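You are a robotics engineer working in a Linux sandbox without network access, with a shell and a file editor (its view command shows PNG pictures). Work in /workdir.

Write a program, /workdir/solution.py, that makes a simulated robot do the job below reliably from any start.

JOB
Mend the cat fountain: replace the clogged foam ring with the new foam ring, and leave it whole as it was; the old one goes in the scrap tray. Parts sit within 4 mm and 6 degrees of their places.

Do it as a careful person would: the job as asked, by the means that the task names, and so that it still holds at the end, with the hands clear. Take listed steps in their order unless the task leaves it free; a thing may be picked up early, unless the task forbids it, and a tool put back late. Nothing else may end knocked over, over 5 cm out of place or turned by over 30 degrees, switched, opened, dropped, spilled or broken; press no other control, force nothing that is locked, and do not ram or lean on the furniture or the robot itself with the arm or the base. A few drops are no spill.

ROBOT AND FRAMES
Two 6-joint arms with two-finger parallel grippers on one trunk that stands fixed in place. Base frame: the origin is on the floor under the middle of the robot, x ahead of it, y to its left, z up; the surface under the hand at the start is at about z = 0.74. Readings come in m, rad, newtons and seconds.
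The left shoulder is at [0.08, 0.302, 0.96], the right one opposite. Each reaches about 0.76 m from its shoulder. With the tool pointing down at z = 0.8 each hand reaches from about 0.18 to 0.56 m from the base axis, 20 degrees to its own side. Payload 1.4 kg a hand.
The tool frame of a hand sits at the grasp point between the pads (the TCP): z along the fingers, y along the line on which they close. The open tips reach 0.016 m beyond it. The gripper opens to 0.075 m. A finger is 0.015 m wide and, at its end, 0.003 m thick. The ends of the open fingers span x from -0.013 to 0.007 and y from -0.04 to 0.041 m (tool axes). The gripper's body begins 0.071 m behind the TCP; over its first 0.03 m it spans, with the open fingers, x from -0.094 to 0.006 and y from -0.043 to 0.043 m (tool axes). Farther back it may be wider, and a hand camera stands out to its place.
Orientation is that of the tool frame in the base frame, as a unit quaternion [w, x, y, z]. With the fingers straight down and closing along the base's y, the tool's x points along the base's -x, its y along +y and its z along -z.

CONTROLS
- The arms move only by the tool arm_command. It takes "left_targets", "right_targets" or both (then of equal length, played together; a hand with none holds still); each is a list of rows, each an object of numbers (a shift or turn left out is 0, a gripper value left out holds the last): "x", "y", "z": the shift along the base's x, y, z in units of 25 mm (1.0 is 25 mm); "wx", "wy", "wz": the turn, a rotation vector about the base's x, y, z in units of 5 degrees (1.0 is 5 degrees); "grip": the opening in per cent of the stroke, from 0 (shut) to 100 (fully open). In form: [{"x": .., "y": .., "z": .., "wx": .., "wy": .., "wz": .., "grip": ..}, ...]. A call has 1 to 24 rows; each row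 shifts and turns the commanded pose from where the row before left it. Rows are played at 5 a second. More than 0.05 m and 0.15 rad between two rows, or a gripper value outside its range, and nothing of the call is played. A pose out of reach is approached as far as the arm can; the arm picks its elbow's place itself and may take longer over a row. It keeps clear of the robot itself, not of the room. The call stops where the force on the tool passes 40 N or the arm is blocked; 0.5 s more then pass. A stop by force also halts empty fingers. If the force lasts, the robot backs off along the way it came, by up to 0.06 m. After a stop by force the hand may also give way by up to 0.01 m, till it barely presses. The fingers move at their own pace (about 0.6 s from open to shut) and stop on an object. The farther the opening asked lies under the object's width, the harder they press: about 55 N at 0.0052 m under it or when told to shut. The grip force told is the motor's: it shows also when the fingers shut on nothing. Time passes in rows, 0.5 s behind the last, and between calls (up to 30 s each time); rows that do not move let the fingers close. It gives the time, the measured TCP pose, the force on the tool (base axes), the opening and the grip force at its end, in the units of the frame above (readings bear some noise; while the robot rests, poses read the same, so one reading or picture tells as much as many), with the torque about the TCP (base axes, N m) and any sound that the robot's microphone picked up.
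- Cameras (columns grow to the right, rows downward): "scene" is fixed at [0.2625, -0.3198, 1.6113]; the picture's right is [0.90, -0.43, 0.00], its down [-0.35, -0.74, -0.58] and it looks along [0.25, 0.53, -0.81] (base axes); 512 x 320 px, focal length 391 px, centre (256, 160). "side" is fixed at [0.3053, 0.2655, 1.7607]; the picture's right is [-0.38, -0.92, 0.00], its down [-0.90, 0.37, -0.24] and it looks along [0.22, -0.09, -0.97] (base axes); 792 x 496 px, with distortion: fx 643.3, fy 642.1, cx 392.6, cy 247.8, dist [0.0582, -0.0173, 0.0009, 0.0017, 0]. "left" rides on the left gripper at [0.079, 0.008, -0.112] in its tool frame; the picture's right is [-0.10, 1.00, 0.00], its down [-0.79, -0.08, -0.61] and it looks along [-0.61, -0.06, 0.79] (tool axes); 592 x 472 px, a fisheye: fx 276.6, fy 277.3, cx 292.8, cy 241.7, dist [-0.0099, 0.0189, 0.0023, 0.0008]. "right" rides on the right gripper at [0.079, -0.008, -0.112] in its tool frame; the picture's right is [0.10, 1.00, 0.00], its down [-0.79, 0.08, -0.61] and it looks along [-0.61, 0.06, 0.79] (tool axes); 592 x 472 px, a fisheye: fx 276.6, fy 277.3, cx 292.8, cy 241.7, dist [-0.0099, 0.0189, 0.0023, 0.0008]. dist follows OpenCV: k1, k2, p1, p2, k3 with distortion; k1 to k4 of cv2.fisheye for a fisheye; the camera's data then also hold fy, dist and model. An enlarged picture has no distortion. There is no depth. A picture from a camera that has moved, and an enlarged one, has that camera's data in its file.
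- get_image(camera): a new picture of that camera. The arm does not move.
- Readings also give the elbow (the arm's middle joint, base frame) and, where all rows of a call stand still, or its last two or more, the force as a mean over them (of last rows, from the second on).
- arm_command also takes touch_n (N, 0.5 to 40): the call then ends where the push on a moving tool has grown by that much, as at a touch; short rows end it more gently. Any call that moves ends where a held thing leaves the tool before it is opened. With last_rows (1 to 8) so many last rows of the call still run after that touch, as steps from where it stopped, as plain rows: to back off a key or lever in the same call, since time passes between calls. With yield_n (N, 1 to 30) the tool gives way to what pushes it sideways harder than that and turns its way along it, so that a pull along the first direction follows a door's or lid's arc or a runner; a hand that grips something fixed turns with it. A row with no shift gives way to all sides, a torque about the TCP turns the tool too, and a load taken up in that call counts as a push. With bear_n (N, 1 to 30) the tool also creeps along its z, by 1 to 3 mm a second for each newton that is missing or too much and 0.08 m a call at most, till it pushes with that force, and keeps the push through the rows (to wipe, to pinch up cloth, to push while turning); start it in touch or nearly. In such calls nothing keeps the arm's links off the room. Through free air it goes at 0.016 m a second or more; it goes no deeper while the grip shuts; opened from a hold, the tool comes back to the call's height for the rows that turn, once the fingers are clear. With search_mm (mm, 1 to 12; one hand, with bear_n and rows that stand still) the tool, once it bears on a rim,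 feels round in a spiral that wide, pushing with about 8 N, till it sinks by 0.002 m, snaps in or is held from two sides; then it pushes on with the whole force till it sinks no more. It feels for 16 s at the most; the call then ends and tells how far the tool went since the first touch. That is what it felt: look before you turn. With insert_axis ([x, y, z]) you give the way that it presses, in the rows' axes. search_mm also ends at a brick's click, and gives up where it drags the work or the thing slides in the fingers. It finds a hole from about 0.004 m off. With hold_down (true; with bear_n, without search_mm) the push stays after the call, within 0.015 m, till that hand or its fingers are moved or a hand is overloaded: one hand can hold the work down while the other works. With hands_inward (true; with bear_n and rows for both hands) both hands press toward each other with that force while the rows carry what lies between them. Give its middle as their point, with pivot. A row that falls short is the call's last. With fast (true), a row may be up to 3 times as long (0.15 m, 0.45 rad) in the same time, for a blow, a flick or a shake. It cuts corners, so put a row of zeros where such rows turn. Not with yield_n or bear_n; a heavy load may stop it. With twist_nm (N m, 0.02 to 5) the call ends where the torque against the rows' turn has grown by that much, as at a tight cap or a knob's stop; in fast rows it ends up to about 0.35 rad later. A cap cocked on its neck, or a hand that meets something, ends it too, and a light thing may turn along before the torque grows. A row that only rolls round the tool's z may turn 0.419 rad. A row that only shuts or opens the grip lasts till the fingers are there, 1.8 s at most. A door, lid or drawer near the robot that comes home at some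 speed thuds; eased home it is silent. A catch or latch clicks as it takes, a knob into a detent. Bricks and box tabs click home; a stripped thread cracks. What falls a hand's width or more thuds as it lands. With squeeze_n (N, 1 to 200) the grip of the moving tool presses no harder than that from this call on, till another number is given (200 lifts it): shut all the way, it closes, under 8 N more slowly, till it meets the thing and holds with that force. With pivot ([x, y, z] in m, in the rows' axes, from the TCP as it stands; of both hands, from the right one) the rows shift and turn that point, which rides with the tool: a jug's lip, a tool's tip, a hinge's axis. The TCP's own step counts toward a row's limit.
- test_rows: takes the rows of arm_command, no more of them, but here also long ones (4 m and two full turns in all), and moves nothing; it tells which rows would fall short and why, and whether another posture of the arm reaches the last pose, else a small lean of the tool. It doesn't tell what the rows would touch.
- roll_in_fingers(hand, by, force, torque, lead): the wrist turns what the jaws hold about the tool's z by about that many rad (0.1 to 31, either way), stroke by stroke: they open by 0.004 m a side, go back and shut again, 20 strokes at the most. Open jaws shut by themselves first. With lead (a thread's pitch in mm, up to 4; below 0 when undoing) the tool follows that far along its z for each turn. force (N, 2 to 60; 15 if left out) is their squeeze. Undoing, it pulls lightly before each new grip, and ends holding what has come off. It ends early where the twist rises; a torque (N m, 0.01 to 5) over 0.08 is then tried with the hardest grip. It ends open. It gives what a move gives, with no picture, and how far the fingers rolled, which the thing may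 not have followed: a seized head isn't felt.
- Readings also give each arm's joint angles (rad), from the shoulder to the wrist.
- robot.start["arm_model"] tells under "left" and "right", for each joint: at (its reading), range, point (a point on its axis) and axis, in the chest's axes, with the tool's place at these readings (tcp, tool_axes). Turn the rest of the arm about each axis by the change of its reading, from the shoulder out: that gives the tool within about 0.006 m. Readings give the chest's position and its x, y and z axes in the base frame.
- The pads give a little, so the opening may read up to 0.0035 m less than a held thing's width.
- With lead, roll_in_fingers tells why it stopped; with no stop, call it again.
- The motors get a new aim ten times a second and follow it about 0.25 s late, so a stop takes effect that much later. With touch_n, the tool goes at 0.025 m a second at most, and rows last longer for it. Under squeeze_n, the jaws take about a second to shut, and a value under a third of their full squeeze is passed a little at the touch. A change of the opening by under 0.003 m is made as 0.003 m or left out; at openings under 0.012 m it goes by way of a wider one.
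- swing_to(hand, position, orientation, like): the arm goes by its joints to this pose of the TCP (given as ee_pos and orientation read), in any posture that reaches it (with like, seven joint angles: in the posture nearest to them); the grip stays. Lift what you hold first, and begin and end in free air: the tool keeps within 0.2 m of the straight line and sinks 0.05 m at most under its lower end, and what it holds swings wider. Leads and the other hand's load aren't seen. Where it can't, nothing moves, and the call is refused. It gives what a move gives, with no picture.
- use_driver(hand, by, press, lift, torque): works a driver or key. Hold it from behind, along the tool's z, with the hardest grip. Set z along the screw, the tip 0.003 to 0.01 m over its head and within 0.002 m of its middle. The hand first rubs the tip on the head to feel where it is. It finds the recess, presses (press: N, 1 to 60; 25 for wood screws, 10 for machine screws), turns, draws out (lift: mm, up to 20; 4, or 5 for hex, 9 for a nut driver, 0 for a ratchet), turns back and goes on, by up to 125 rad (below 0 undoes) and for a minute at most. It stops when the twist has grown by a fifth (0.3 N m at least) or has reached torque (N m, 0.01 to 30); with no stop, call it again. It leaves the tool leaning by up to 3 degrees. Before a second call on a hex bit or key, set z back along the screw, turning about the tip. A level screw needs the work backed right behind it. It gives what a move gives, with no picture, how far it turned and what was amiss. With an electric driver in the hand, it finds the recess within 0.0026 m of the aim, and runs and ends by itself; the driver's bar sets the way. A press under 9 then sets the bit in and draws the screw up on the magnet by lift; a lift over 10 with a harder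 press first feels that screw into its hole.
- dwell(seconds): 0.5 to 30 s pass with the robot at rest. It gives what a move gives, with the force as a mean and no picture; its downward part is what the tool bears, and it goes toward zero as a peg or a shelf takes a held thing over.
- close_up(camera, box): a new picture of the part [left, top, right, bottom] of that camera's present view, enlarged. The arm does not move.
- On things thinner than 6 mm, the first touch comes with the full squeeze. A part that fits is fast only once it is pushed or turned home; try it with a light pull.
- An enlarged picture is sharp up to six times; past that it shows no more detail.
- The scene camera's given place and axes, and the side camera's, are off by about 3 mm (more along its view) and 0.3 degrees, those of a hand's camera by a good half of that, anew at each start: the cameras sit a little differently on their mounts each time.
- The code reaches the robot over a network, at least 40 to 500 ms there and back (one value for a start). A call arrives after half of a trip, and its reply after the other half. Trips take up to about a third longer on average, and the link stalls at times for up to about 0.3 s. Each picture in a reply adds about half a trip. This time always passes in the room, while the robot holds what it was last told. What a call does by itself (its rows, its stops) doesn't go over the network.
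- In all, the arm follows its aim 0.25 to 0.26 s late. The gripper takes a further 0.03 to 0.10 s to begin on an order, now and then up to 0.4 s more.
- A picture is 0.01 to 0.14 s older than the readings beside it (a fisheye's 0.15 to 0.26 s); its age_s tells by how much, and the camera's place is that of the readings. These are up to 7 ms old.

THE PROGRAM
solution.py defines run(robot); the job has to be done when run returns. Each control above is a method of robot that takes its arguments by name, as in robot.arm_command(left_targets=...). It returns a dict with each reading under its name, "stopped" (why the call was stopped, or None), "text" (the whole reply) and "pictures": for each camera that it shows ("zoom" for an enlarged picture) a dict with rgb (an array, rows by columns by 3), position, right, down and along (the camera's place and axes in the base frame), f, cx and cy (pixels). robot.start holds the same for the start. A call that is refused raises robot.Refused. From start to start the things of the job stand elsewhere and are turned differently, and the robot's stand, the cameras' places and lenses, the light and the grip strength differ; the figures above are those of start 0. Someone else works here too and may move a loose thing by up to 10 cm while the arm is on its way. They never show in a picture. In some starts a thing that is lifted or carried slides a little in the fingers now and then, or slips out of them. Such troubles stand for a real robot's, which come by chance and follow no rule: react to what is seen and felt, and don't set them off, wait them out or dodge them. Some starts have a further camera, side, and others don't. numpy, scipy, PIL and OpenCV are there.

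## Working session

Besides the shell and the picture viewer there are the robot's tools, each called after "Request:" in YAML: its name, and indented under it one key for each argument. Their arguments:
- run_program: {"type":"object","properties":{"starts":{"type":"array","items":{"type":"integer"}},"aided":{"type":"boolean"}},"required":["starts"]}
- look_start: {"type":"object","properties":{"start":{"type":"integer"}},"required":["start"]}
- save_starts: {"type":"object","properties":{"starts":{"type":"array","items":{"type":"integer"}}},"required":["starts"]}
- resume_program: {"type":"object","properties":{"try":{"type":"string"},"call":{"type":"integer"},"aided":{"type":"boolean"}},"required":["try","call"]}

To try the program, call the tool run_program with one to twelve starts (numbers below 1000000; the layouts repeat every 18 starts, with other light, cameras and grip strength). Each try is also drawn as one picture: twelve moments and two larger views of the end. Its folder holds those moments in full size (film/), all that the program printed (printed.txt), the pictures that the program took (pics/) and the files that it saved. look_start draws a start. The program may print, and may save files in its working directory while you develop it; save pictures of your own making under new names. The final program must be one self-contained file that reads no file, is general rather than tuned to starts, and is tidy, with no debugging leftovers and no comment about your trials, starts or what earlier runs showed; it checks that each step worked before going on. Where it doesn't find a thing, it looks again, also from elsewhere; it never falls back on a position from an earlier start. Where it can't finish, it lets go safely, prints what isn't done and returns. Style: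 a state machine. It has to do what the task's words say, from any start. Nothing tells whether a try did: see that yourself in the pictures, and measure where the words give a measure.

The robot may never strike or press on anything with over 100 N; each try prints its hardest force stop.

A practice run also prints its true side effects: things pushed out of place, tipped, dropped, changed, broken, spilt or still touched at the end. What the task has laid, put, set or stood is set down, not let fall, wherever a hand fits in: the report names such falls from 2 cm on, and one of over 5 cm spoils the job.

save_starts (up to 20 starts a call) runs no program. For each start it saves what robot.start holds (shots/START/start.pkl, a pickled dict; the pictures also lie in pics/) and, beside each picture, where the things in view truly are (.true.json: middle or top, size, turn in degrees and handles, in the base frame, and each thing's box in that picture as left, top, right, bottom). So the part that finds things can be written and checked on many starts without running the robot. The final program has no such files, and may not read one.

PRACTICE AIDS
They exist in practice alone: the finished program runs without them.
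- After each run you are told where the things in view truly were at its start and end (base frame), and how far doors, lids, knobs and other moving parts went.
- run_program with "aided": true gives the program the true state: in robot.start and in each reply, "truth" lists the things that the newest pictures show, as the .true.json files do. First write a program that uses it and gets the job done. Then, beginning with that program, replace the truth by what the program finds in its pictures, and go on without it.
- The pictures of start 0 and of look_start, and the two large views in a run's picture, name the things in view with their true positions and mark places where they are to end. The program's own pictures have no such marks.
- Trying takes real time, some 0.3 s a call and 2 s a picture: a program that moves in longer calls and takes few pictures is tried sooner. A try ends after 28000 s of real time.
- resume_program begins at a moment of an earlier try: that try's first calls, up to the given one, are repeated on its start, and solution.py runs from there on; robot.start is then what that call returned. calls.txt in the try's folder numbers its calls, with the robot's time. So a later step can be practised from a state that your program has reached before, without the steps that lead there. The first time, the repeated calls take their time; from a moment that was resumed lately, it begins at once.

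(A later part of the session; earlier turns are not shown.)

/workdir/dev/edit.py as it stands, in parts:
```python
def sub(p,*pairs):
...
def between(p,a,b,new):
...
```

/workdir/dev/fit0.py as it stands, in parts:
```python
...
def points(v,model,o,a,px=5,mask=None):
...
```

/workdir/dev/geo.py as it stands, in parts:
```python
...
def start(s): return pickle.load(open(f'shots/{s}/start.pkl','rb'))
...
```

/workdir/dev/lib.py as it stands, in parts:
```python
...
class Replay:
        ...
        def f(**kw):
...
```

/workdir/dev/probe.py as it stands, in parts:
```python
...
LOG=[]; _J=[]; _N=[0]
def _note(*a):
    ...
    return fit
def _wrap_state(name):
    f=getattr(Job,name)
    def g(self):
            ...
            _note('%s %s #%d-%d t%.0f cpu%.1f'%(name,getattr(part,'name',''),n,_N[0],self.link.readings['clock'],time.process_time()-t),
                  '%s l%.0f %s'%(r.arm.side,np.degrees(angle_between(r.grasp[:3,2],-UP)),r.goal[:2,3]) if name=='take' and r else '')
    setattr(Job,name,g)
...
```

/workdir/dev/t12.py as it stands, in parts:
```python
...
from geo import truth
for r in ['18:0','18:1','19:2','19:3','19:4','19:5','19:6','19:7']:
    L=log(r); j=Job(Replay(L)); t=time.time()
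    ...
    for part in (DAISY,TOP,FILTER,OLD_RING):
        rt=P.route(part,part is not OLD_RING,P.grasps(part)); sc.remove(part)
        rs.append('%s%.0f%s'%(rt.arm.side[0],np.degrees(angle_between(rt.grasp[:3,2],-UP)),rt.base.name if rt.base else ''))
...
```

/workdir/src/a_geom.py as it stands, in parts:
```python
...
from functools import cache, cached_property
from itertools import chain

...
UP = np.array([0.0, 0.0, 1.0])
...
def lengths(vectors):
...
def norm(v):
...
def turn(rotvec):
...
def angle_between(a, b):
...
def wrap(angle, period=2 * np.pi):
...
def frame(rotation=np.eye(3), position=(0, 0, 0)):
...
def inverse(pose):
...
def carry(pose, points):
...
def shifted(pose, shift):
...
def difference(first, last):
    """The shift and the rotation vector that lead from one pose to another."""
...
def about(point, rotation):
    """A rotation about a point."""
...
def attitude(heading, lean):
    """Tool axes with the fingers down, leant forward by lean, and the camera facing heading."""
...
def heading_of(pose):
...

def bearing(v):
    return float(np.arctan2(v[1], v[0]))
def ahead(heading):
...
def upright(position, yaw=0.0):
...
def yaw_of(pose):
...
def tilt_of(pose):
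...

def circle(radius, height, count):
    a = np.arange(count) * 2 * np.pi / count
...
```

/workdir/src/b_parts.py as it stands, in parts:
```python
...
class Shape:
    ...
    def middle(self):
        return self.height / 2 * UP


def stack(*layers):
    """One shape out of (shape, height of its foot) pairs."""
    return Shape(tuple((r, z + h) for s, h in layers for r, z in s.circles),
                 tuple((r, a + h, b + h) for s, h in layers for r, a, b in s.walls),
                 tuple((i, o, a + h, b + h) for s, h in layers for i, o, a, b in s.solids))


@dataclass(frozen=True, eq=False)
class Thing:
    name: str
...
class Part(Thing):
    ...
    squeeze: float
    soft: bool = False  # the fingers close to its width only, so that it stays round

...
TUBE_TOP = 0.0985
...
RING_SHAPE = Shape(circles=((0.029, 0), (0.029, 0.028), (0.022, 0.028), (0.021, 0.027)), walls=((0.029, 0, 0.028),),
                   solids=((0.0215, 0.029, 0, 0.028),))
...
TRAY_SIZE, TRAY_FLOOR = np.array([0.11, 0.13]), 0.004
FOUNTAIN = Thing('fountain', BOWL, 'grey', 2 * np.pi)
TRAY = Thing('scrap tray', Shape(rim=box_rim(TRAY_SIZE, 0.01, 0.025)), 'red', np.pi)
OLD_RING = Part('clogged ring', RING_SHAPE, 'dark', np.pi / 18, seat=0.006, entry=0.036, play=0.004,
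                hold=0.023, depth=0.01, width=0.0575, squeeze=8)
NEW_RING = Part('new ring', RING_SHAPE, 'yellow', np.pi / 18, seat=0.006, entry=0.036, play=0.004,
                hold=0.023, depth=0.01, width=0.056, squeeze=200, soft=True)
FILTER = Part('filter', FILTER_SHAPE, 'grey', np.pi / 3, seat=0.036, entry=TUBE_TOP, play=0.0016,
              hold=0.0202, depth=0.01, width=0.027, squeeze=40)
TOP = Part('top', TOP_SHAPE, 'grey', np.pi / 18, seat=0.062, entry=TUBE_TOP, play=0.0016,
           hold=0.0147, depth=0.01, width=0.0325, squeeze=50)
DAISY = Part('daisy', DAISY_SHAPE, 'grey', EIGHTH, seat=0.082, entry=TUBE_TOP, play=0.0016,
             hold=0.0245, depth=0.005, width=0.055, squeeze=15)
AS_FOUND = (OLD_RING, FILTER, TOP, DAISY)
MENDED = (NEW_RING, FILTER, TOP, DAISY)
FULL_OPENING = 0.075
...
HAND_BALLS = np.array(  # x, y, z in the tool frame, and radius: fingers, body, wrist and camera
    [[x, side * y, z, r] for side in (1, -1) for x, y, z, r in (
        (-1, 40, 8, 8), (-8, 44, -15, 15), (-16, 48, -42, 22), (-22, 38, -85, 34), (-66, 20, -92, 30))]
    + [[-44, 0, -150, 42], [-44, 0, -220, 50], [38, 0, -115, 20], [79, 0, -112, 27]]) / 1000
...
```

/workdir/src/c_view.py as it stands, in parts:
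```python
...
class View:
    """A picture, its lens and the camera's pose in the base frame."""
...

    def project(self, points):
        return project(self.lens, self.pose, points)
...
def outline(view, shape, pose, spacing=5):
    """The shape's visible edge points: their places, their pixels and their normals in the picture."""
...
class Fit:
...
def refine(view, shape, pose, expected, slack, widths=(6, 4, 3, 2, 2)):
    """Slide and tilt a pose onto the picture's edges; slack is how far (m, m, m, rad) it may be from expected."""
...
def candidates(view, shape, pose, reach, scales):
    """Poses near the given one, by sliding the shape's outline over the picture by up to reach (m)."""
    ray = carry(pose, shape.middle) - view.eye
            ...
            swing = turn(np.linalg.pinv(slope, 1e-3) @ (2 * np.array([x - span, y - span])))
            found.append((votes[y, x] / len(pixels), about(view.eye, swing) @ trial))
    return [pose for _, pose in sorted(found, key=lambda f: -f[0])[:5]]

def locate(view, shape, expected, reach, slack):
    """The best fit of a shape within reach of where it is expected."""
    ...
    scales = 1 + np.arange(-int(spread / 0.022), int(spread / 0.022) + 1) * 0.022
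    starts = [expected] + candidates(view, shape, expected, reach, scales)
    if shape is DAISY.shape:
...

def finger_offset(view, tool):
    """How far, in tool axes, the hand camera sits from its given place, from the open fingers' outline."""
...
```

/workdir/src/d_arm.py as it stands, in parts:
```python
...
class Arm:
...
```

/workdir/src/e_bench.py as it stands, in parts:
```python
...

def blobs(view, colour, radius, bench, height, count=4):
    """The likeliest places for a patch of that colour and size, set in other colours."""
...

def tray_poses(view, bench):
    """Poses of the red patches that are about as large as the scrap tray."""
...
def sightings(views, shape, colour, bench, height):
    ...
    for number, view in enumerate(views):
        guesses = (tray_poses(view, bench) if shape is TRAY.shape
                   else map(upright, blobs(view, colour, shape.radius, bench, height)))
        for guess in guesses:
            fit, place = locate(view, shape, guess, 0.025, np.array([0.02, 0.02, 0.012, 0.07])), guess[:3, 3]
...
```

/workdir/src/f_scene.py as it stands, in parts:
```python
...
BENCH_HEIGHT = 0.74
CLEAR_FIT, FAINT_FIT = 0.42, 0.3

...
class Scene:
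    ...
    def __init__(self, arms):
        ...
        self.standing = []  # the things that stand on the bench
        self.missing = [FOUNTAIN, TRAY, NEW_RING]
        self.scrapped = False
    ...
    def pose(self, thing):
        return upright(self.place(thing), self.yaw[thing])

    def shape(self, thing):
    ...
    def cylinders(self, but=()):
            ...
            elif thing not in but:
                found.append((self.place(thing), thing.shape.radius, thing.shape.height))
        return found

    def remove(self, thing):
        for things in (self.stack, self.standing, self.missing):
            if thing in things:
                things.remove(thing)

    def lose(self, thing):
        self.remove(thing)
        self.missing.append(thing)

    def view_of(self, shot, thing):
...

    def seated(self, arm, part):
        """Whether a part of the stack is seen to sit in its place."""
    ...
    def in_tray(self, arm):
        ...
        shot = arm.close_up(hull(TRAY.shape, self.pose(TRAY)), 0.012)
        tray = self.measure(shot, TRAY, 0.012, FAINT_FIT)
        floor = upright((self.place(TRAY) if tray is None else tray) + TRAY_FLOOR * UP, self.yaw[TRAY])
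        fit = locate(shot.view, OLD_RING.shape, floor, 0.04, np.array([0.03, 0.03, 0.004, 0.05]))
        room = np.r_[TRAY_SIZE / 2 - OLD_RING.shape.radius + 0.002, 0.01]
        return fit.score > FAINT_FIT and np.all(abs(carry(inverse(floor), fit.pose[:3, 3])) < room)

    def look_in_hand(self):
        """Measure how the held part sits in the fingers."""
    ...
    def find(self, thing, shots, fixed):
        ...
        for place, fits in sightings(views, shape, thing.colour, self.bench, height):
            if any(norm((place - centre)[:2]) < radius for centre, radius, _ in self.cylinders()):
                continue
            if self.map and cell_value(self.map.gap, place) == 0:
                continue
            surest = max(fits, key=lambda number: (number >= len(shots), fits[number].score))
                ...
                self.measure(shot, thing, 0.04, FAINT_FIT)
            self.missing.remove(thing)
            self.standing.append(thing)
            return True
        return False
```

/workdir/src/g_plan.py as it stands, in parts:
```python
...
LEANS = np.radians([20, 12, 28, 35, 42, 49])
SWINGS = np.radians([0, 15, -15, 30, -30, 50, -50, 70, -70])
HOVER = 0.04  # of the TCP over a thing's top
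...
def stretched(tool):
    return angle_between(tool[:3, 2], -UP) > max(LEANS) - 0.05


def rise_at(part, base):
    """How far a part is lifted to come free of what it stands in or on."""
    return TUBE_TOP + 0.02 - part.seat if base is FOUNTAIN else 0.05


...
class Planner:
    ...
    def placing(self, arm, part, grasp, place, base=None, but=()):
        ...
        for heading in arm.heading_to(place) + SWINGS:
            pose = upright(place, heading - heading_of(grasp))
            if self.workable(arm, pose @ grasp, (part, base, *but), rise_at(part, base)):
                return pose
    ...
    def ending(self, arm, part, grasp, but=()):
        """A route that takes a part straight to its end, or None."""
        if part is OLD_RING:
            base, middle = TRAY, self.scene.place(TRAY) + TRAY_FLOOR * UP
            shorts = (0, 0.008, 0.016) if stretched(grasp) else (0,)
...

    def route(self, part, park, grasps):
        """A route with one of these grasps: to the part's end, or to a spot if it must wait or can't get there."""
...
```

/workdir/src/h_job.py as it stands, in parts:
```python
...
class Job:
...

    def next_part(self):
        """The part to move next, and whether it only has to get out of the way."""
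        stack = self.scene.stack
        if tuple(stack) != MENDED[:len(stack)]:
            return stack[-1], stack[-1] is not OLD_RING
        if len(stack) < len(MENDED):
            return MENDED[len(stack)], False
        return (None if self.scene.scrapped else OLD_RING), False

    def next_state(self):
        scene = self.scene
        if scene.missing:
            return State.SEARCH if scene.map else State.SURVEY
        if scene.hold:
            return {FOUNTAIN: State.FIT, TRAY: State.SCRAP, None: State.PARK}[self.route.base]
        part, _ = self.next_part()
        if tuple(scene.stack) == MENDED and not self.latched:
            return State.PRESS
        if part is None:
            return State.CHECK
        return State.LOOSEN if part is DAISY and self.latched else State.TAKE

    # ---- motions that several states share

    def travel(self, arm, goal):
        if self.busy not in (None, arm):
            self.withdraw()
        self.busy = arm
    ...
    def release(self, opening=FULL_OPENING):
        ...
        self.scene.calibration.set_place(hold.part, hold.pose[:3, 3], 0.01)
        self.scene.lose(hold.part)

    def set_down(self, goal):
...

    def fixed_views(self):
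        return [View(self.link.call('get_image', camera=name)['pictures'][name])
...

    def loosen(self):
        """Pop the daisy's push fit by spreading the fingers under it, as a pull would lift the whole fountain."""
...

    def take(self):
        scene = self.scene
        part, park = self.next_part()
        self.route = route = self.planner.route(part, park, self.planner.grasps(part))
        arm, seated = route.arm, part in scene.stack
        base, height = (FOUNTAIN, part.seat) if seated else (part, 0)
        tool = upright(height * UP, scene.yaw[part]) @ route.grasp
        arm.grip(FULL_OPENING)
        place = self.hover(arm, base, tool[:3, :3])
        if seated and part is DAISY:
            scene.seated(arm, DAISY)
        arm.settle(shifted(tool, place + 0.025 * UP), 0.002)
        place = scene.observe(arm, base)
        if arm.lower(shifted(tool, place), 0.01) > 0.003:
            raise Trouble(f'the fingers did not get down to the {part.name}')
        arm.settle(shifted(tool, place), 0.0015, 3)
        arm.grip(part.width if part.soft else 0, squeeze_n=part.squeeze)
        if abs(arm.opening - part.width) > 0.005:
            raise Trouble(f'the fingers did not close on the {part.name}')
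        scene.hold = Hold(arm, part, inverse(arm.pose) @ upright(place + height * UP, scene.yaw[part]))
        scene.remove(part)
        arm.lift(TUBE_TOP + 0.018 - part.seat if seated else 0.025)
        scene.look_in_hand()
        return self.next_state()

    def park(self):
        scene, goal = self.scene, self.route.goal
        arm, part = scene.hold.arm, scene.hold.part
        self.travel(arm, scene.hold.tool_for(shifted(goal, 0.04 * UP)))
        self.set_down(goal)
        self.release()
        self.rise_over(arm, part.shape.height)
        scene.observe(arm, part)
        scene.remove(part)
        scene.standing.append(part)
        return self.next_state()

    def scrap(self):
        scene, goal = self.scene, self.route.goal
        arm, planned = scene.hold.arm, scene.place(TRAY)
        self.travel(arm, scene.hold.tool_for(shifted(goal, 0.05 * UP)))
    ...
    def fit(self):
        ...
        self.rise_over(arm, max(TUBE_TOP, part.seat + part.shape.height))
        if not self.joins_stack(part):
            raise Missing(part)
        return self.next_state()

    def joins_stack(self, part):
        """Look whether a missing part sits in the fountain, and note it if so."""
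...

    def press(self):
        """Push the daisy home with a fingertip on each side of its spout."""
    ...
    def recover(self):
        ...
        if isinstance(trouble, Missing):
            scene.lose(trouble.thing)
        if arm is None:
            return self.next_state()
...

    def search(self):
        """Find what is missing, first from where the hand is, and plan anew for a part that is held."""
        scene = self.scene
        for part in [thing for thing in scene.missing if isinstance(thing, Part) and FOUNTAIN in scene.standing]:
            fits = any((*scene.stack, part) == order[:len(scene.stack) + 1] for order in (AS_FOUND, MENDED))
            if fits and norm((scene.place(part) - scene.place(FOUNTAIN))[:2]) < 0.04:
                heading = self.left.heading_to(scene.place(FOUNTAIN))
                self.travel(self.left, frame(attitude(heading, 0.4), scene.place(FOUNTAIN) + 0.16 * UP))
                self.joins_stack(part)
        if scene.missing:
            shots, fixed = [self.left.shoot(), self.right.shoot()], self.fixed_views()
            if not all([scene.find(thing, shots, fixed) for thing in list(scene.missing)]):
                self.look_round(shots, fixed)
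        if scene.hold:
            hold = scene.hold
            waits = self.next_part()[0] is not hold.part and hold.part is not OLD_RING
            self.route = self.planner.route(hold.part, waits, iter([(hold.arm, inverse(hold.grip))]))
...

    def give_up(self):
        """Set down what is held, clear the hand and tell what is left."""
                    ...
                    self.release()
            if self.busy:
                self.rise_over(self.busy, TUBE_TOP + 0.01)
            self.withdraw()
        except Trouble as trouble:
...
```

View /workdir/runs/020_start10/film.png

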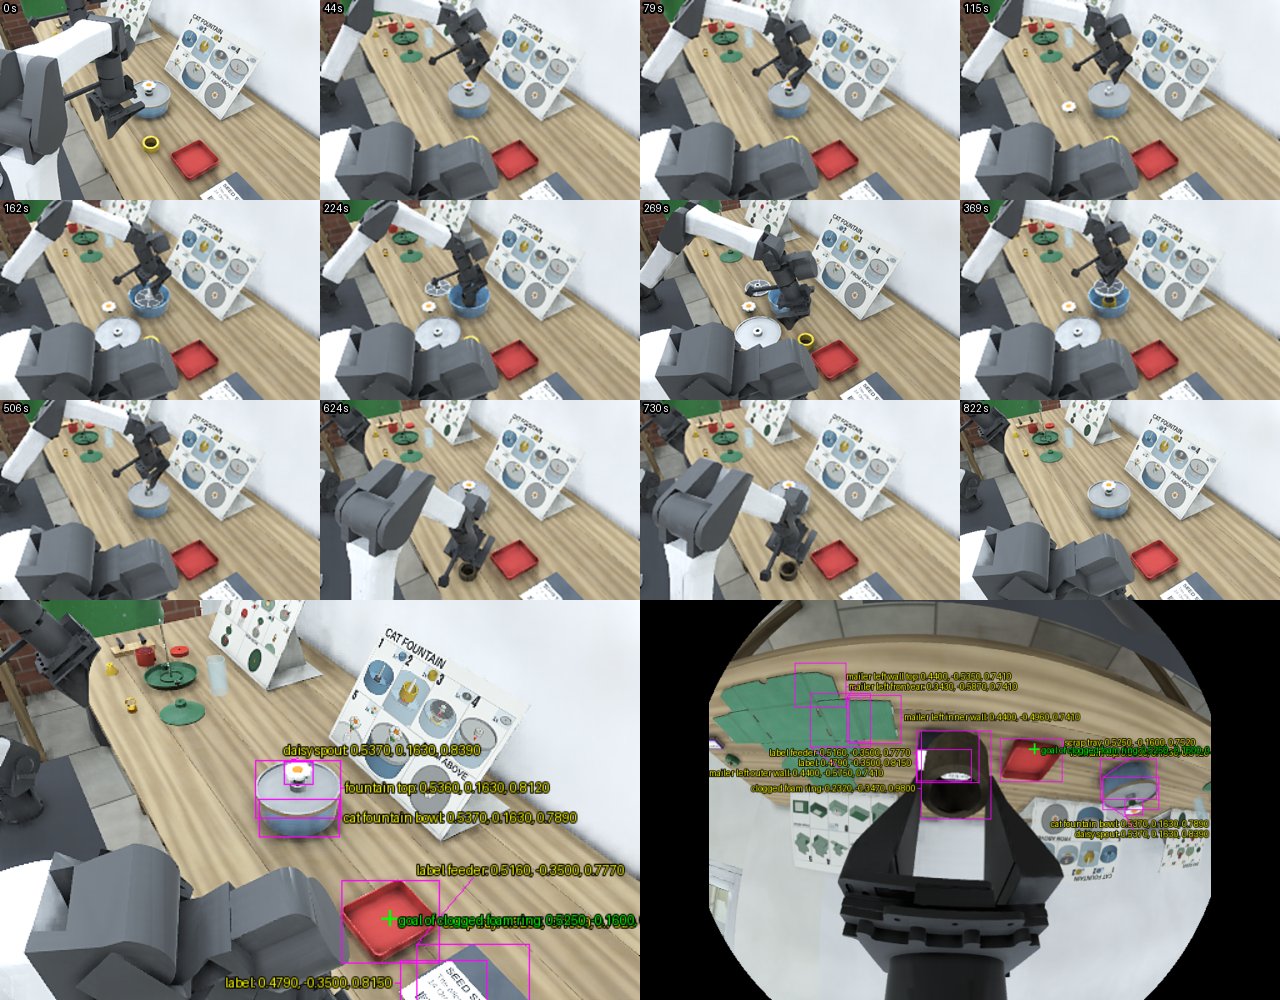

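```bash
cd /workdir
cat > /tmp/ed3.py <<'E'
exec(open('/workdir/dev/edit.py').read())
# geometry
sub('src/a_geom.py',("def bearing(v):","""def lean_of(pose):
    return float(np.arctan2(pose[:3, 2] @ ahead(heading_of(pose)), -pose[2, 2]))


def bearing(v):"""),
("def circle(radius","""def tilts(most, spacing):
    \"\"\"Rotations that lay the vertical every way, by up to most.\"\"\"
    return [turn(tilt * way) for tilt in np.arange(0, most + spacing / 2, spacing)
            for way in circle(1, 0, max(1, round(2 * np.pi * np.sin(tilt) / spacing)))]


def circle(radius"""))
sub('src/b_parts.py',("        return self.height / 2 * UP\n","""        return self.height / 2 * UP

    def heights(self, pose):
        \"\"\"The heights of its lowest and its highest point.\"\"\"
        found = [pose[2, 3] + z * pose[2, 2] + side * outer * np.sin(tilt_of(pose))
                 for _, outer, foot, top in self.solids for z in (foot, top) for side in (1, -1)]
        return min(found), max(found)

    def resting(self, rotation, place):
        \"\"\"The pose in which it is turned like this and rests on a place.\"\"\"
        return frame(rotation, place - np.r_[(rotation @ self.middle)[:2], self.heights(frame(rotation))[0]])
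"""),
("width=0.0575, squeeze=8)","width=0.056, squeeze=8, topples=np.pi / 2, soft=True)"),
("width=0.056, squeeze=200, soft=True)","width=0.056, squeeze=8, topples=np.pi / 2, soft=True)"),
("squeeze=40)","squeeze=40, topples=np.pi / 3)"),("squeeze=50)","squeeze=50, topples=np.pi / 3)"),("squeeze=15)","squeeze=15, topples=np.pi)"),
("    soft: bool = False  # the fingers close to its width only, so that it stays round","""    topples: float  # the greatest tilt at which it is looked for
    soft: bool = False  # off the pump, the fingers close to its width only, so that it stays round"""))
sub('src/c_view.py',("    def project(self, points):","""    def reduced(self, scale):
        \"\"\"The same view in a smaller picture.\"\"\"
        lens = {k: v * scale if k in ('f', 'fy', 'cx', 'cy') else v for k, v in self.lens.items()}
        view = View(dict(lens, rgb=cv2.resize(self.rgb, None, fx=scale, fy=scale, interpolation=cv2.INTER_AREA)))
        view.pose, view.screens = self.pose, self.screens
        return view

    def project(self, points):"""),
('''"""Poses near the given one, by sliding the shape's outline over the picture by up to reach (m)."""''',
 '''"""Fits near a pose, by sliding the shape's outline over the picture by up to reach (m); the best first."""'''),
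("found.append((votes[y, x] / len(pixels), about(view.eye, swing) @ trial))","found.append(Fit(about(view.eye, swing) @ trial, votes[y, x] / len(pixels), len(pixels)))"),
("    return [pose for _, pose in sorted(found, key=lambda f: -f[0])[:5]]","    return sorted(found, key=lambda fit: -fit.score)"),
("starts = [expected] + candidates(view, shape, expected, reach, scales)","starts = [expected] + [fit.pose for fit in candidates(view, shape, expected, reach, scales)[:5]]"),
("def finger_offset(",'''def hunt(view, shape, guesses, reach, depth):
    """The best fit of a shape that is turned as one of the guesses, within reach aside and depth along the view."""
    distance = norm(guesses[0][:3, 3] - view.eye)
    coarse = view.reduced(min(40 * distance / (shape.radius * view.lens['f']), 1))
    scales = 1 + 0.05 * np.arange(-round(depth / distance / 0.05), round(depth / distance / 0.05) + 1)
    slack = np.array([0.01, 0.01, 0.008, 0.2])
    fits = [fit for guess in guesses for fit in candidates(coarse, shape, guess, reach, scales)[:2]]
    fits = [refine(coarse, shape, fit.pose, fit.pose, slack, (3, 2, 2)) for fit in weightiest(fits, 60)]
    fits = [locate(view, shape, fit.pose, 0.004, slack / 2) for fit in weightiest(fits, 8)]
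    return weightiest(fits, 1)[0] if fits else Fit(guesses[0])


def weightiest(fits, count):
    """The fits that explain most: a high score on many points."""
    return sorted(fits, key=lambda fit: -(fit.score - 0.15) * np.sqrt(fit.points))[:count]


def finger_offset('''))
between('src/e_bench.py','def blobs(','def tray_poses','''def patch_map(view, colour, radius, bench, height):
    """For each cell, how well a patch of that colour and size, set in other colours, matches there."""
    shows = np.float32(colour_map(view, colour, bench, height)[0])
    span = int((radius + 0.025) / CELL)
    apart = np.hypot(*np.mgrid[-span:span + 1, -span:span + 1]) * CELL
    inner, outer = apart <= radius, (apart > radius + CELL) & (apart <= radius + 0.025)
    return cv2.filter2D(shows, -1, inner / inner.sum() - outer / outer.sum())


def peaks_of(match, radius, bench, least):
    """The places of the four best matches."""
    span = int((radius + 0.03) / CELL)
    peaks = np.argwhere((match == cv2.dilate(match, np.ones((span, span)))) & (match > least))
    return [np.r_[CELLS[i, j], bench] for i, j in sorted(peaks, key=lambda p: -match[p[0], p[1]])[:4]]


''')
sub('src/e_bench.py',("""        guesses = (tray_poses(view, bench) if shape is TRAY.shape
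                   else map(upright, blobs(view, colour, shape.radius, bench, height)))
""","""        if shape is TRAY.shape:
            guesses = tray_poses(view, bench)
        else:
            guesses = map(upright, peaks_of(patch_map(view, colour, shape.radius, bench, height), shape.radius, bench, 0.15))
"""))
# scene
sub('src/f_scene.py',("        self.missing = [FOUNTAIN","        self.lying = {}  # the poses of the parts that have toppled or lie on something\n        self.missing = [FOUNTAIN"),
("""        return upright(self.place(thing), self.yaw[thing])
""","""        return self.lying[thing] if thing in self.lying else upright(self.place(thing), self.yaw[thing])
"""),
("""thing.shape.radius, thing.shape.height))
        return found
""","""thing.shape.radius, thing.shape.height))
        return found + [(carry(pose, part.shape.middle), part.shape.radius, part.shape.heights(pose)[1] - self.bench)
                        for part, pose in self.lying.items() if part not in but]

    def near(self, place, radius):
        \"\"\"The standing things that come within radius of a place.\"\"\"
        return [thing for thing in self.standing if norm((self.place(thing) - place)[:2]) < thing.shape.radius + radius]

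    def due(self, part, order=MENDED):
        \"\"\"Whether a part is the next one for the fountain.\"\"\"
        return (*self.stack, part) == order[:len(self.stack) + 1]
"""),
("                things.remove(thing)\n","                things.remove(thing)\n        self.lying.pop(thing, None)\n"),
("""    def lose(self, thing):
        self.remove(thing)
        self.missing.append(thing)
""","""    def put(self, thing, things):
        self.remove(thing)
        things.append(thing)
"""),
("    def seated(self, arm, part):","""    def sight(self, arm, part):
        \"\"\"Look at a part wherever it is. Gives its pose as seen from the hand.\"\"\"
        if part in self.stack:
            return upright(self.observe(arm, FOUNTAIN) + part.seat * UP, self.yaw[part])
        if part in self.standing:
            return upright(self.observe(arm, part), self.yaw[part])
        last = self.lying[part]
        shot = arm.close_up(hull(part.shape, last), 0.015)
        fit = locate(self.view_of(shot, part), part.shape, last, 0.015, np.array([0.01, 0.01, 0.006, 0.15]))
        if fit.score < FAINT_FIT:
            raise Missing(part)
        spin = yaw_of(inverse(last) @ fit.pose)
        self.lying[part] = fit.pose @ frame(turn((wrap(spin, part.symmetry) - spin) * UP))
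        return self.lying[part]

    def seated(self, arm, part):"""),
("""            if any(norm((place - centre)[:2]) < radius for centre, radius, _ in self.cylinders()):
                continue
            if self.map and cell_value(self.map.gap, place) == 0:
""","""            if self.near(place, 0) or self.map and cell_value(self.map.gap, place) == 0:
"""),
("""            self.missing.remove(thing)
            self.standing.append(thing)
            return True
        return False
""","""            self.put(thing, self.standing)
            return True
        return False

    def likely_places(self, part, views):
        \"\"\"Where to look for a lost part: at new patches of its colour on the bench, then on the things near it.\"\"\"
        shape, last = part.shape, self.place(part)
        match = np.mean([patch_map(view, part.colour, shape.radius, self.bench, shape.height / 2) for view in views], 0)
        match *= (self.map.room > 0) / (1 + (lengths(CELLS - last[:2]) / 0.3) ** 2)
        for centre, radius, _ in self.cylinders():
            match[disc(centre, radius)] = 0
        places = peaks_of(np.float32(match), shape.radius, self.bench, max(0.04, 0.4 * match.max()))
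        beds = sorted(self.near(last, 0.12), key=lambda thing: norm(self.place(thing) - last))
        return ([(place, 0.03, 0.015) for place in places]
                + [(self.place(bed) + bed.shape.height / 2 * UP, bed.shape.radius, bed.shape.height / 2) for bed in beds])

    def hunt(self, arm, part, place, reach, depth):
        \"\"\"Look closely for a part that may lie any way round near a place. Gives the best fit.\"\"\"
        shot = arm.close_up(place + circle(reach + part.shape.radius, part.shape.height / 2, 12), 0.005)
        if FOUNTAIN in self.near(place, reach):
            self.measure(shot, FOUNTAIN, 0.012, CLEAR_FIT)
        guesses = [part.shape.resting(rotation, place) for rotation in tilts(part.topples, np.radians(15))]
        return hunt(self.view_of(shot, part), part.shape, guesses, reach, depth)

    def found_at(self, part, pose):
        \"\"\"Note where a lost part has turned up.\"\"\"
        if part.shape is RING_SHAPE and pose[:3, 2] @ [-0.3, 0, 1] < 0:
            pose = pose @ about(part.shape.middle, turn([np.pi, 0, 0]))
        place, level = pose[:3, 3], tilt_of(pose) < 0.12
        under = self.near(carry(pose, part.shape.middle), 0)
        self.calibration.set_place(part, place, 0.01)
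        self.yaw[part] += wrap(yaw_of(pose) - self.yaw[part], part.symmetry) * bool(part.shape.rim)
        self.remove(part)
        if (level and norm(place - self.place(FOUNTAIN) - part.seat * UP) < 0.006
                and (self.due(part) or self.due(part, AS_FOUND))):
            self.stack.append(part)
        elif part is OLD_RING and self.within_tray(pose):
            self.scrapped = True
        elif level and not under and abs(place[2] - self.bench) < 0.012:
            self.standing.append(part)
        else:
            self.lying[part] = pose

    def within_tray(self, pose):
        \"\"\"Whether a ring in this pose lies on the tray's floor.\"\"\"
        middle = carry(inverse(self.pose(TRAY)) @ pose, RING_SHAPE.middle)
        return (np.all(abs(middle[:2]) < TRAY_SIZE / 2 - RING_SHAPE.radius + 0.003)
                and RING_SHAPE.heights(pose)[0] < self.bench + TRAY_FLOOR + 0.008)
"""))
between('src/f_scene.py','        tray = self.measure(shot, TRAY','    def look_in_hand','''        self.measure(shot, TRAY, 0.012, FAINT_FIT)
        floor = shifted(self.pose(TRAY), TRAY_FLOOR * UP)
        fit = locate(shot.view, RING_SHAPE, floor, 0.04, np.array([0.03, 0.03, 0.004, 0.05]))
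        return fit.score > FAINT_FIT and self.within_tray(fit.pose)

''')
# planner
sub('src/g_plan.py',("SWINGS = np.radians([0, 15, -15, 30, -30, 50, -50, 70, -70])","SWINGS = np.radians([0, 15, -15, 30, -30, 50, -50, 70, -70, 90, -90])\nLEAST_LEAN = np.radians(-25)"),
("    return angle_between(tool[:3, 2], -UP) > max(LEANS) - 0.05\n","""    return angle_between(tool[:3, 2], -UP) > max(LEANS) - 0.05


def askew(grasp):
    \"\"\"The tilt that a part keeps if it is gripped like this and turned upright as far as the hand can.\"\"\"
    return lean_of(grasp) - np.clip(lean_of(grasp), LEAST_LEAN, max(LEANS) + 0.02)
"""),
("""            pose = upright(place, heading - heading_of(grasp))
""","""            rotation = turn(heading * UP) @ turn([0, askew(grasp), 0]) @ turn(-heading_of(grasp) * UP)
            pose = part.shape.resting(rotation, place)
"""),
("""        if part is OLD_RING:
            base, middle""","""        if askew(grasp):
            return None
        if part is OLD_RING:
            base, middle"""),
("    def route(self, part, park, grasps):","""    def rescues(self, part):
        \"\"\"Ways to grip a lying part across a level diameter, as (arm, grasp); first those that right it best.\"\"\"
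        scene, pose = self.scene, self.scene.pose(part)
        but = (part, *scene.near(carry(pose, part.shape.middle), part.shape.radius))
        leans = np.radians(np.arange(-180, 180, 10) if part.shape.radius < FULL_OPENING / 2 else np.arange(-20, 41, 10))
        grasps = [grasp_of(part, heading, lean) for heading in np.radians(np.arange(0, 360, 10)) for lean in leans]
        grasps = [grasp for grasp in grasps if abs((pose @ grasp)[2, 1]) < 0.2 and -(pose @ grasp)[2, 2] > 0.64
                  and abs(askew(grasp)) < max(tilt_of(pose) - 0.6, 0.01) and self.fits_in(pose @ grasp)]
        grasps.sort(key=lambda g: 5 * abs(askew(g)) + abs(lean_of(g) - 0.35) + 3 * abs((pose @ g)[2, 1])
                    + abs(lean_of(pose @ g) - 0.35) / 2)
        found = ((arm, grasp) for grasp in grasps for arm in (self.left, self.right)
                 if self.workable(arm, pose @ grasp, but, 0.05))
        return islice(found, 8)

    def fits_in(self, tool):
        \"\"\"Whether the hand is clear of the fountain's walls, also inside the bowl.\"\"\"
        balls = carry(tool, HAND_BALLS[:, :3]) - self.scene.place(FOUNTAIN)
        off = lengths(balls[:, :2])
        return all(np.all(np.hypot(np.maximum(off - outer, inner - off).clip(0), (balls[:, 2] - top).clip(0))
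                          > HAND_BALLS[:, 3] - 0.002) for inner, outer, _, top in self.scene.shape(FOUNTAIN).solids)

    def viewpoint(self, place):
        \"\"\"An arm and a pose for a close look at a place.\"\"\"
        for back in np.arange(0, 0.3, 0.04):
            for arm in (self.left, self.right):
                heading = arm.heading_to(place)
                pose = frame(attitude(heading, 0.2 + 2 * back), place + 0.12 * UP - back * ahead(heading))
                if self.clearance(pose) > 0.012 and arm.reaches(pose, 0.01):
                    return arm, pose
        return None, None

    def route(self, part, park, grasps):"""))
sub('src/a_geom.py',("import chain","import chain, islice"))
# job
between('src/h_job.py','    def next_part(self):','    # ---- motions','''    def next_part(self):
        """The part to move next, if any."""
        scene, stack = self.scene, self.scene.stack
        if scene.lying:
            return next(iter(scene.lying))
        if tuple(stack) != MENDED[:len(stack)]:
            return stack[-1]
        if len(stack) < len(MENDED):
            return MENDED[len(stack)]
        return None if scene.scrapped else OLD_RING

    def next_state(self):
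        scene, part = self.scene, self.next_part()
        if scene.missing:
            return State.SEARCH if scene.map else State.SURVEY
        if scene.hold:
            return {FOUNTAIN: State.FIT, TRAY: State.SCRAP, None: State.PARK}[self.route.base]
        if tuple(scene.stack) == MENDED and not self.latched:
            return State.PRESS
        if part is None:
            return State.CHECK
        return State.LOOSEN if part is DAISY and self.latched else State.TAKE

    def plan(self, part, grasps):
        self.route = self.planner.route(part, part is not OLD_RING and not self.scene.due(part), grasps)

''')
between('src/h_job.py','    def fixed_views(self):','    def loosen(self):','''    def look_round(self, rows):
        """Take wide pictures from one row of lookouts after another; gives all shots and fixed views so far."""
        scene = self.scene
        shots, fixed = [self.left.shoot(), self.right.shoot()], []
        for side, reach, headings in rows:
            arm = scene.hold.arm if scene.hold else getattr(self, side)
            for number, heading in enumerate(np.radians(headings)):
                place = np.r_[arm.shoulder[:2], scene.bench + LOOKOUT_HEIGHT] + reach * ahead(heading)
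                self.travel(arm, frame(attitude(heading, reach - 0.17), place))
                shots.append(arm.shoot())
                if number in (0, len(headings) - 1):
                    fixed += [View(self.link.call('get_image', camera=name)['pictures'][name])
                              for name in ('scene', 'side') if name in self.link.robot.start['pictures']]
            yield shots, fixed

    def track_down(self, part, shots, fixed):
        """Look closely at the places where a lost part may lie. Gives whether it was found."""
        scene, best = self.scene, Fit(None)
        for place, reach, depth in scene.likely_places(part, [shot.view for shot in shots] + fixed):
            arm, pose = self.planner.viewpoint(place)
            if arm:
                self.travel(arm, pose)
                best = max(best, scene.hunt(arm, part, place, reach, depth), key=lambda fit: fit.score)
                if best.score > SURE_FIT:
                    break
        if best.score > FAINT_FIT:
            scene.found_at(part, best.pose)
        return part not in scene.missing

    # ---- the states

    def survey(self):
        scene = self.scene
        for shots, fixed in self.look_round(LOOKOUTS):
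            if all([scene.find(thing, shots, fixed) for thing in list(scene.missing)]):
                scene.map = BenchMap([shot.view for shot in shots] + fixed, scene.bench, scene.cylinders())
                return self.next_state()
        raise Missing(scene.missing[0])

''')
between('src/h_job.py','    def take(self):','    def scrap(self):','''    def take(self):
        scene, part = self.scene, self.next_part()
        seated, lying = part in scene.stack, part in scene.lying
        self.plan(part, self.planner.rescues(part) if lying else self.planner.grasps(part))
        arm, grasp = self.route.arm, self.route.grasp
        arm.grip(FULL_OPENING)
        tool = scene.pose(part) @ grasp
        top = max(part.shape.heights(scene.pose(part))[1],
                  *(scene.bench + scene.shape(thing).height for thing in scene.near(tool[:3, 3], 0)), 0)
        self.travel(arm, shifted(tool, (top + HOVER - tool[2, 3]) * UP))
        if seated and part is DAISY:
            scene.seated(arm, DAISY)
        arm.settle(shifted(scene.sight(arm, part) @ grasp, (0.035 if lying else 0.025) * UP), 0.002)
        pose = scene.sight(arm, part)
        if arm.lower(pose @ grasp, 0.01) > (0.009 if lying else 0.003):
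            raise Trouble(f'the fingers did not get down to the {part.name}')
        arm.settle(shifted(pose @ grasp, max(arm.pose[2, 3] - (pose @ grasp)[2, 3], 0) * lying * UP), 0.0015, 3)
        if part.soft and not seated:
            arm.grip(part.width, squeeze_n=200)
        else:
            arm.grip(0, squeeze_n=part.squeeze)
        if abs(arm.opening - part.width) > 0.005:
            raise Trouble(f'the fingers did not close on the {part.name}')
        scene.hold = Hold(arm, part, inverse(arm.pose) @ pose)
        scene.remove(part)
        free = scene.bench + (TUBE_TOP + 0.018 if FOUNTAIN in scene.near(pose[:3, 3], part.shape.radius) else 0)
        arm.lift(max(free - part.shape.heights(pose)[0], 0.025))
        scene.look_in_hand()
        return self.next_state()

    def park(self):
        scene, goal = self.scene, self.route.goal
        arm, part = scene.hold.arm, scene.hold.part
        self.travel(arm, scene.hold.tool_for(shifted(goal, 0.04 * UP)))
        self.set_down(goal)
        self.release()
        self.rise_over(arm, part.shape.heights(goal)[1] - scene.bench)
        if tilt_of(goal) < 0.1:
            scene.observe(arm, part)
            scene.put(part, scene.standing)
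        return self.next_state()

''')
sub('src/h_job.py',("        self.scene.lose(hold.part)\n","        self.scene.put(hold.part, self.scene.missing)\n"),
("""        if not self.joins_stack(part):
            raise Missing(part)
""","""        scene.put(part, scene.stack)
        if not scene.seated(arm, part):
            raise Missing(part)
"""),
("            scene.lose(trouble.thing)\n","            scene.put(trouble.thing, scene.missing)\n"))
between('src/h_job.py','    def joins_stack','    def press(self)','')
between('src/h_job.py','    def search(self):','    def give_up','''    def search(self):
        """Find what is missing, first from above its last place, and plan anew for a part that is held."""
        scene = self.scene
        for thing in sorted(scene.missing, key=lambda thing: isinstance(thing, Part)):
            arm = scene.hold.arm if scene.hold else self.busy or self.left
            way = (scene.place(thing) - arm.shoulder)[:2]
            nearby = arm.side, np.clip(norm(way) - 0.08, 0.22, 0.36), np.degrees(bearing(way)) + np.array([-15, 15])
            look = self.track_down if isinstance(thing, Part) else scene.find
            if not any(look(thing, shots, fixed) for shots, fixed in self.look_round((nearby, *LOOKOUTS))):
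                self.troubles.append(Missing(thing))
                return State.GIVE_UP
        if scene.hold:
            self.plan(scene.hold.part, iter([(scene.hold.arm, inverse(scene.hold.grip))]))
        return self.next_state()

''')
sub('src/h_job.py',("""            if self.busy:
                self.rise_over""","""            if self.busy:
                self.busy.grip(FULL_OPENING)
                self.rise_over"""))
sub('src/f_scene.py',("CLEAR_FIT, FAINT_FIT = 0.42, 0.3","SURE_FIT, CLEAR_FIT, FAINT_FIT = 0.5, 0.42, 0.3"))
sub('dev/probe.py',("self.next_part()[0]","self.next_part()"),("def _wrap_state(name):","""_hunt=hunt
def hunt(view,shape,guesses,reach,depth):
    global locate
    keep=locate; locate=_locate
    try: fit=_hunt(view,shape,guesses,reach,depth)
    finally: locate=keep
    LOG.append(dict(kind='fit',hunt=(guesses,depth),n=_N[0],lens=view.lens,cam=view.pose,shape=dict(radius=shape.radius),expected=guesses[0],reach=reach,pose=fit.pose,score=fit.score,points=fit.points,px=outline(view,shape,fit.pose)[1] if fit.points else np.zeros((0,2))))
    _note('  hunt #%d %.2f n%d at'%(_N[0],fit.score,fit.points),carry(fit.pose,shape.middle).round(3),'tilt %.0f'%np.degrees(tilt_of(fit.pose)))
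    return fit
def _wrap_state(name):"""),("np.degrees(angle_between(r.grasp[:3,2],-UP))","np.degrees(lean_of(r.grasp))"))
E
python3 /tmp/ed3.py
cat > dev/drop.py <<'E'
# ---- fault injection (development only): lets go of the held part on its way
MISHAPS=60
DROPS={'daisy':4}
STOP_AFTER='daisy'
_rng=np.random.default_rng(int(time.time()*1e3)%2**31); _travel=Job.travel; _next=Job.next_state
def _dropping(self,arm,goal):
    hold=self.scene.hold
    if hold and DROPS.get(hold.part.name,0)>0 and not self.scene.missing and abs(askew(self.route.grasp))<.01:
        DROPS[hold.part.name]-=1; self.busy=arm
        first,last,_=self.planner.path(arm.pose,goal); t=_rng.uniform(0.15,1)
        shift,spin=difference(first,last); mid=frame(turn(t*spin)@first[:3,:3],first[:3,3]+t*shift)
        mid=shifted(mid,_rng.uniform(0,.04)*UP)
        arm.move(first,mid); _note('DROP #%d'%_N[0],hold.part.name,hold.pose[:3,3].round(3))
        try: arm.grip(FULL_OPENING); arm.move(last)
        except Trouble: pass
        raise Trouble('injected drop')
    _travel(self,arm,goal)
Job.travel=_dropping
def _stopping(self):
    s=_next(self)
    if STOP_AFTER and not any(DROPS.values()) and s in (State.TAKE,) and not self.scene.lying and any(p.name==STOP_AFTER for p in self.scene.standing): return State.DONE
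    return s
Job.next_state=_stopping
E
dev/build.sh probe drop; sed -i 's/rt=P.route(part,part is not OLD_RING,P.grasps(part))/rt=P.route(part,part is not OLD_RING,P.grasps(part))/' dev/t12.py; sed -i "s/for r in \['18:0','18:1','19:2',/for r in [/; s/,'19:5','19:6','19:7'//" dev/t12.py; python3 dev/t12.py
```

```text
1906 lines
19:3 State.LOOSEN [-0.5 -4. ] [-4.2 -3.6] -0.3 [-1.8 -4.2] 11s ['l20', 'l20', 'l20', 'l20', 'l42f', 'l20f', 'l20f', 'l20f', 'r49s'] 2s
19:4 State.LOOSEN [-2.8 -2.9] [-2.4 -6.8] -0.1 [-1.7 -5.3] 12s ['l20', 'l20', 'l20', 'l42scrap tray', 'l20f', 'l20f', 'l20f', 'l20f'] 2s
```

Request:
run_program:
  starts: [0,3]
  aided: true

```text
start 0: the program ran to its end; ended at 412 s after 445 calls; force stops 0; side effects: none; picture: runs/021_start0/film.png
truly, at the start (base frame, m): cat fountain bowl middle [0.553, 0.295, 0.789], turned -77.0 degrees; new foam ring middle [0.422, 0.055, 0.754], turned 4.0 degrees; fountain top middle [0.553, 0.295, 0.812], turned -77.0 degrees; daisy spout middle [0.553, 0.295, 0.839], turned -77.0 degrees; scrap top [0.525, -0.06, 0.744], turned -90.0 degrees; scrap tray middle [0.525, -0.06, 0.752], turned -90.0 degrees; label middle [0.479, -0.25, 0.815], turned -90.0 degrees; label feeder middle [0.516, -0.25, 0.777], turned -90.0 degrees
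truly, at the end (base frame, m): cat fountain bowl middle [0.552, 0.294, 0.789], turned -77.0 degrees; fountain top middle [0.552, 0.295, 0.812], turned -77.0 degrees; daisy spout middle [0.523, 0.323, 0.823], turned -55.0 degrees; clogged foam ring middle [0.535, -0.07, 0.758], turned -113.0 degrees; scrap top [0.527, -0.062, 0.744], turned -90.0 degrees; mailer left front ear middle [0.343, -0.487, 0.741], turned to -0.0 degrees (shut 90.0, open 0.0); label middle [0.479, -0.25, 0.815], turned -90.0 degrees; mailer left inner wall middle [0.44, -0.396, 0.741], turned to 0.0 degrees (shut 90.0, open 0.0); mailer left wall top middle [0.44, -0.435, 0.741], turned to -0.0 degrees (shut 90.0, open 0.0); mailer left outer wall middle [0.44, -0.475, 0.741], turned to 0.0 degrees (shut 90.0, open 0.0); mailer front wall middle [0.342, -0.61, 0.741], turned to 0.0 degrees (shut 90.0, open 0.0); label feeder middle [0.516, -0.25, 0.777], turned -90.0 degrees; mailer middle [0.44, -0.61, 0.741], turned -90.0 degrees; mailer left back ear middle [0.537, -0.487, 0.741], turned to 0.0 degrees (shut 90.0, open 0.0)
truly, parts that move: mailer left front ear turns from 90 (shut) to 0 (open) degrees: -0 at the start, -0 to -0 on the way, -0 at the end; mailer left inner wall turns from 90 (shut) to 0 (open) degrees: 0 at the start, 0 to 0 on the way, 0 at the end; mailer left wall top turns from 90 (shut) to 0 (open) degrees: -0 at the start, -0 to -0 on the way, -0 at the end; mailer left outer wall turns from 90 (shut) to 0 (open) degrees: 0 at the start, 0 to 0 on the way, 0 at the end; mailer front wall turns from 90 (shut) to 0 (open) degrees: 0 at the start, 0 to 0 on the way, 0 at the end; mailer left back ear turns from 90 (shut) to 0 (open) degrees: 0 at the start, 0 to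 0 on the way, 0 at the end
BLE no way was found to move the daisy
#404 take daisy TROUBLE no way was found to move the daisy
#405 take daisy TROUBLE no way was found to move the daisy
#406 take daisy TROUBLE no way was found to move the daisy
#407 take daisy TROUBLE no way was found to move the daisy
#408 take daisy TROUBLE no way was found to move the daisy
#409 take daisy TROUBLE no way was found to move the daisy
#410 take daisy TROUBLE no way was found to move the daisy
#411 take daisy TROUBLE no way was found to move the daisy
#412 take daisy TROUBLE no way was found to move the daisy
#413 take daisy TROUBLE no way was found to move the daisy
#414 take daisy TROUBLE no way was found to move the daisy
#415 take daisy TROUBLE no way was found to move the daisy
#416 take daisy TROUBLE no way was found to move the daisy
#417 take daisy TROUBLE no way was found to move the daisy
#418 take daisy TROUBLE no way was found to move the daisy
#419 take daisy TROUBLE no way was found to move the daisy
#420 take daisy TROUBLE no way was found to move the daisy
#421 take daisy TROUBLE no way was found to move the daisy
#422 take daisy TROUBLE no way was found to move the daisy
#423 take daisy TROUBLE no way was found to move the daisy
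#424 take daisy TROUBLE no way was found to move the daisy
#425 take daisy TROUBLE no way was found to move the daisy
#426 take daisy TROUBLE no way was found to move the daisy
#427 take daisy TROUBLE no way was found to move the daisy
#428 take daisy TROUBLE no way was found to move the daisy
#429 take daisy TROUBLE no way was found to move the daisy
#430 take daisy TROUBLE no way was found to move the daisy
#431 take daisy TROUBLE no way was found to move the daisy
#432 take daisy TROUBLE no way was found to move the daisy
#433 take daisy TROUBLE no way was found to move the daisy
#434 take daisy TROUBLE no way was found to move the daisy
#435 take daisy TROUBLE no way was found to move the daisy
#436 take daisy TROUBLE no way was found to move the daisy
#437 take daisy TROUBLE no way was found to move the daisy
#438 take daisy TROUBLE no way was found to move the daisy
#439 take daisy TROUBLE no way was found to move the daisy
#440 take daisy TROUBLE no way was found to move the daisy
#441 take daisy TROUBLE no way was found to move the daisy
#442 take daisy TROUBLE no way was found to move the daisy
#443 take daisy TROUBLE no way was found to move the daisy
Given up, because no way was found to move the daisy. Not done: fit the daisy, press the daisy home.

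start 3: the program ran to its end; ended at 994 s after 837 calls; force stops 0; side effects: none; picture: runs/021_start3/film.png
truly, at the start (base frame, m): cat fountain bowl middle [0.432, 0.141, 0.789], turned -41.0 degrees; new foam ring middle [0.553, -0.089, 0.754], turned -134.0 degrees; fountain top middle [0.432, 0.141, 0.812], turned -41.0 degrees; daisy spout middle [0.432, 0.141, 0.839], turned -41.0 degrees; scrap top [0.696, -0.025, 0.744], turned -45.0 degrees
truly, at the end (base frame, m): cat fountain bowl middle [0.432, 0.142, 0.789], turned -41.0 degrees; fountain top middle [0.432, 0.141, 0.812], turned -41.0 degrees; daisy spout middle [0.144, -0.113, 0.062], turned 21.0 degrees; clogged foam ring middle [0.508, 0.003, 0.754], turned -51.0 degrees; scrap top [0.696, -0.025, 0.744], turned -45.0 degrees; rain roof middle [0.074, 0.513, 0.758], turned 45.0 degrees; seed tube middle [0.127, 0.643, 0.79], turned 45.0 degrees
truly, parts that move: mailer left inner wall turns from 90 (shut) to 0 (open) degrees: 0 at the start, 0 to 0 on the way, 0 at the end; mailer left wall top turns from 90 (shut) to 0 (open) degrees: -0 at the start, -0 to -0 on the way, -0 at the end
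move the daisy
#796 take daisy TROUBLE no way was found to move the daisy
#797 take daisy TROUBLE no way was found to move the daisy
#798 take daisy TROUBLE no way was found to move the daisy
#799 take daisy TROUBLE no way was found to move the daisy
#800 take daisy TROUBLE no way was found to move the daisy
#801 take daisy TROUBLE no way was found to move the daisy
#802 take daisy TROUBLE no way was found to move the daisy
#803 take daisy TROUBLE no way was found to move the daisy
#804 take daisy TROUBLE no way was found to move the daisy
#805 take daisy TROUBLE no way was found to move the daisy
#806 take daisy TROUBLE no way was found to move the daisy
#807 take daisy TROUBLE no way was found to move the daisy
#808 take daisy TROUBLE no way was found to move the daisy
#809 take daisy TROUBLE no way was found to move the daisy
#810 take daisy TROUBLE no way was found to move the daisy
#811 take daisy TROUBLE no way was found to move the daisy
#812 take daisy TROUBLE no way was found to move the daisy
#813 take daisy TROUBLE no way was found to move the daisy
#814 take daisy TROUBLE no way was found to move the daisy
#815 take daisy TROUBLE no way was found to move the daisy
#816 take daisy TROUBLE no way was found to move the daisy
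#817 take daisy TROUBLE no way was found to move the daisy
#818 take daisy TROUBLE no way was found to move the daisy
#819 take daisy TROUBLE no way was found to move the daisy
#820 take daisy TROUBLE no way was found to move the daisy
#821 take daisy TROUBLE no way was found to move the daisy
#822 take daisy TROUBLE no way was found to move the daisy
#823 take daisy TROUBLE no way was found to move the daisy
#824 take daisy TROUBLE no way was found to move the daisy
#825 take daisy TROUBLE no way was found to move the daisy
#826 take daisy TROUBLE no way was found to move the daisy
#827 take daisy TROUBLE no way was found to move the daisy
#828 take daisy TROUBLE no way was found to move the daisy
#829 take daisy TROUBLE no way was found to move the daisy
#830 take daisy TROUBLE no way was found to move the daisy
#831 take daisy TROUBLE no way was found to move the daisy
#832 take daisy TROUBLE no way was found to move the daisy
#833 take daisy TROUBLE no way was found to move the daisy
#834 take daisy TROUBLE no way was found to move the daisy
#835 take daisy TROUBLE no way was found to move the daisy
Given up, because no way was found to move the daisy. Not done: fit the daisy, press the daisy home, scrap the clogged ring.
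```

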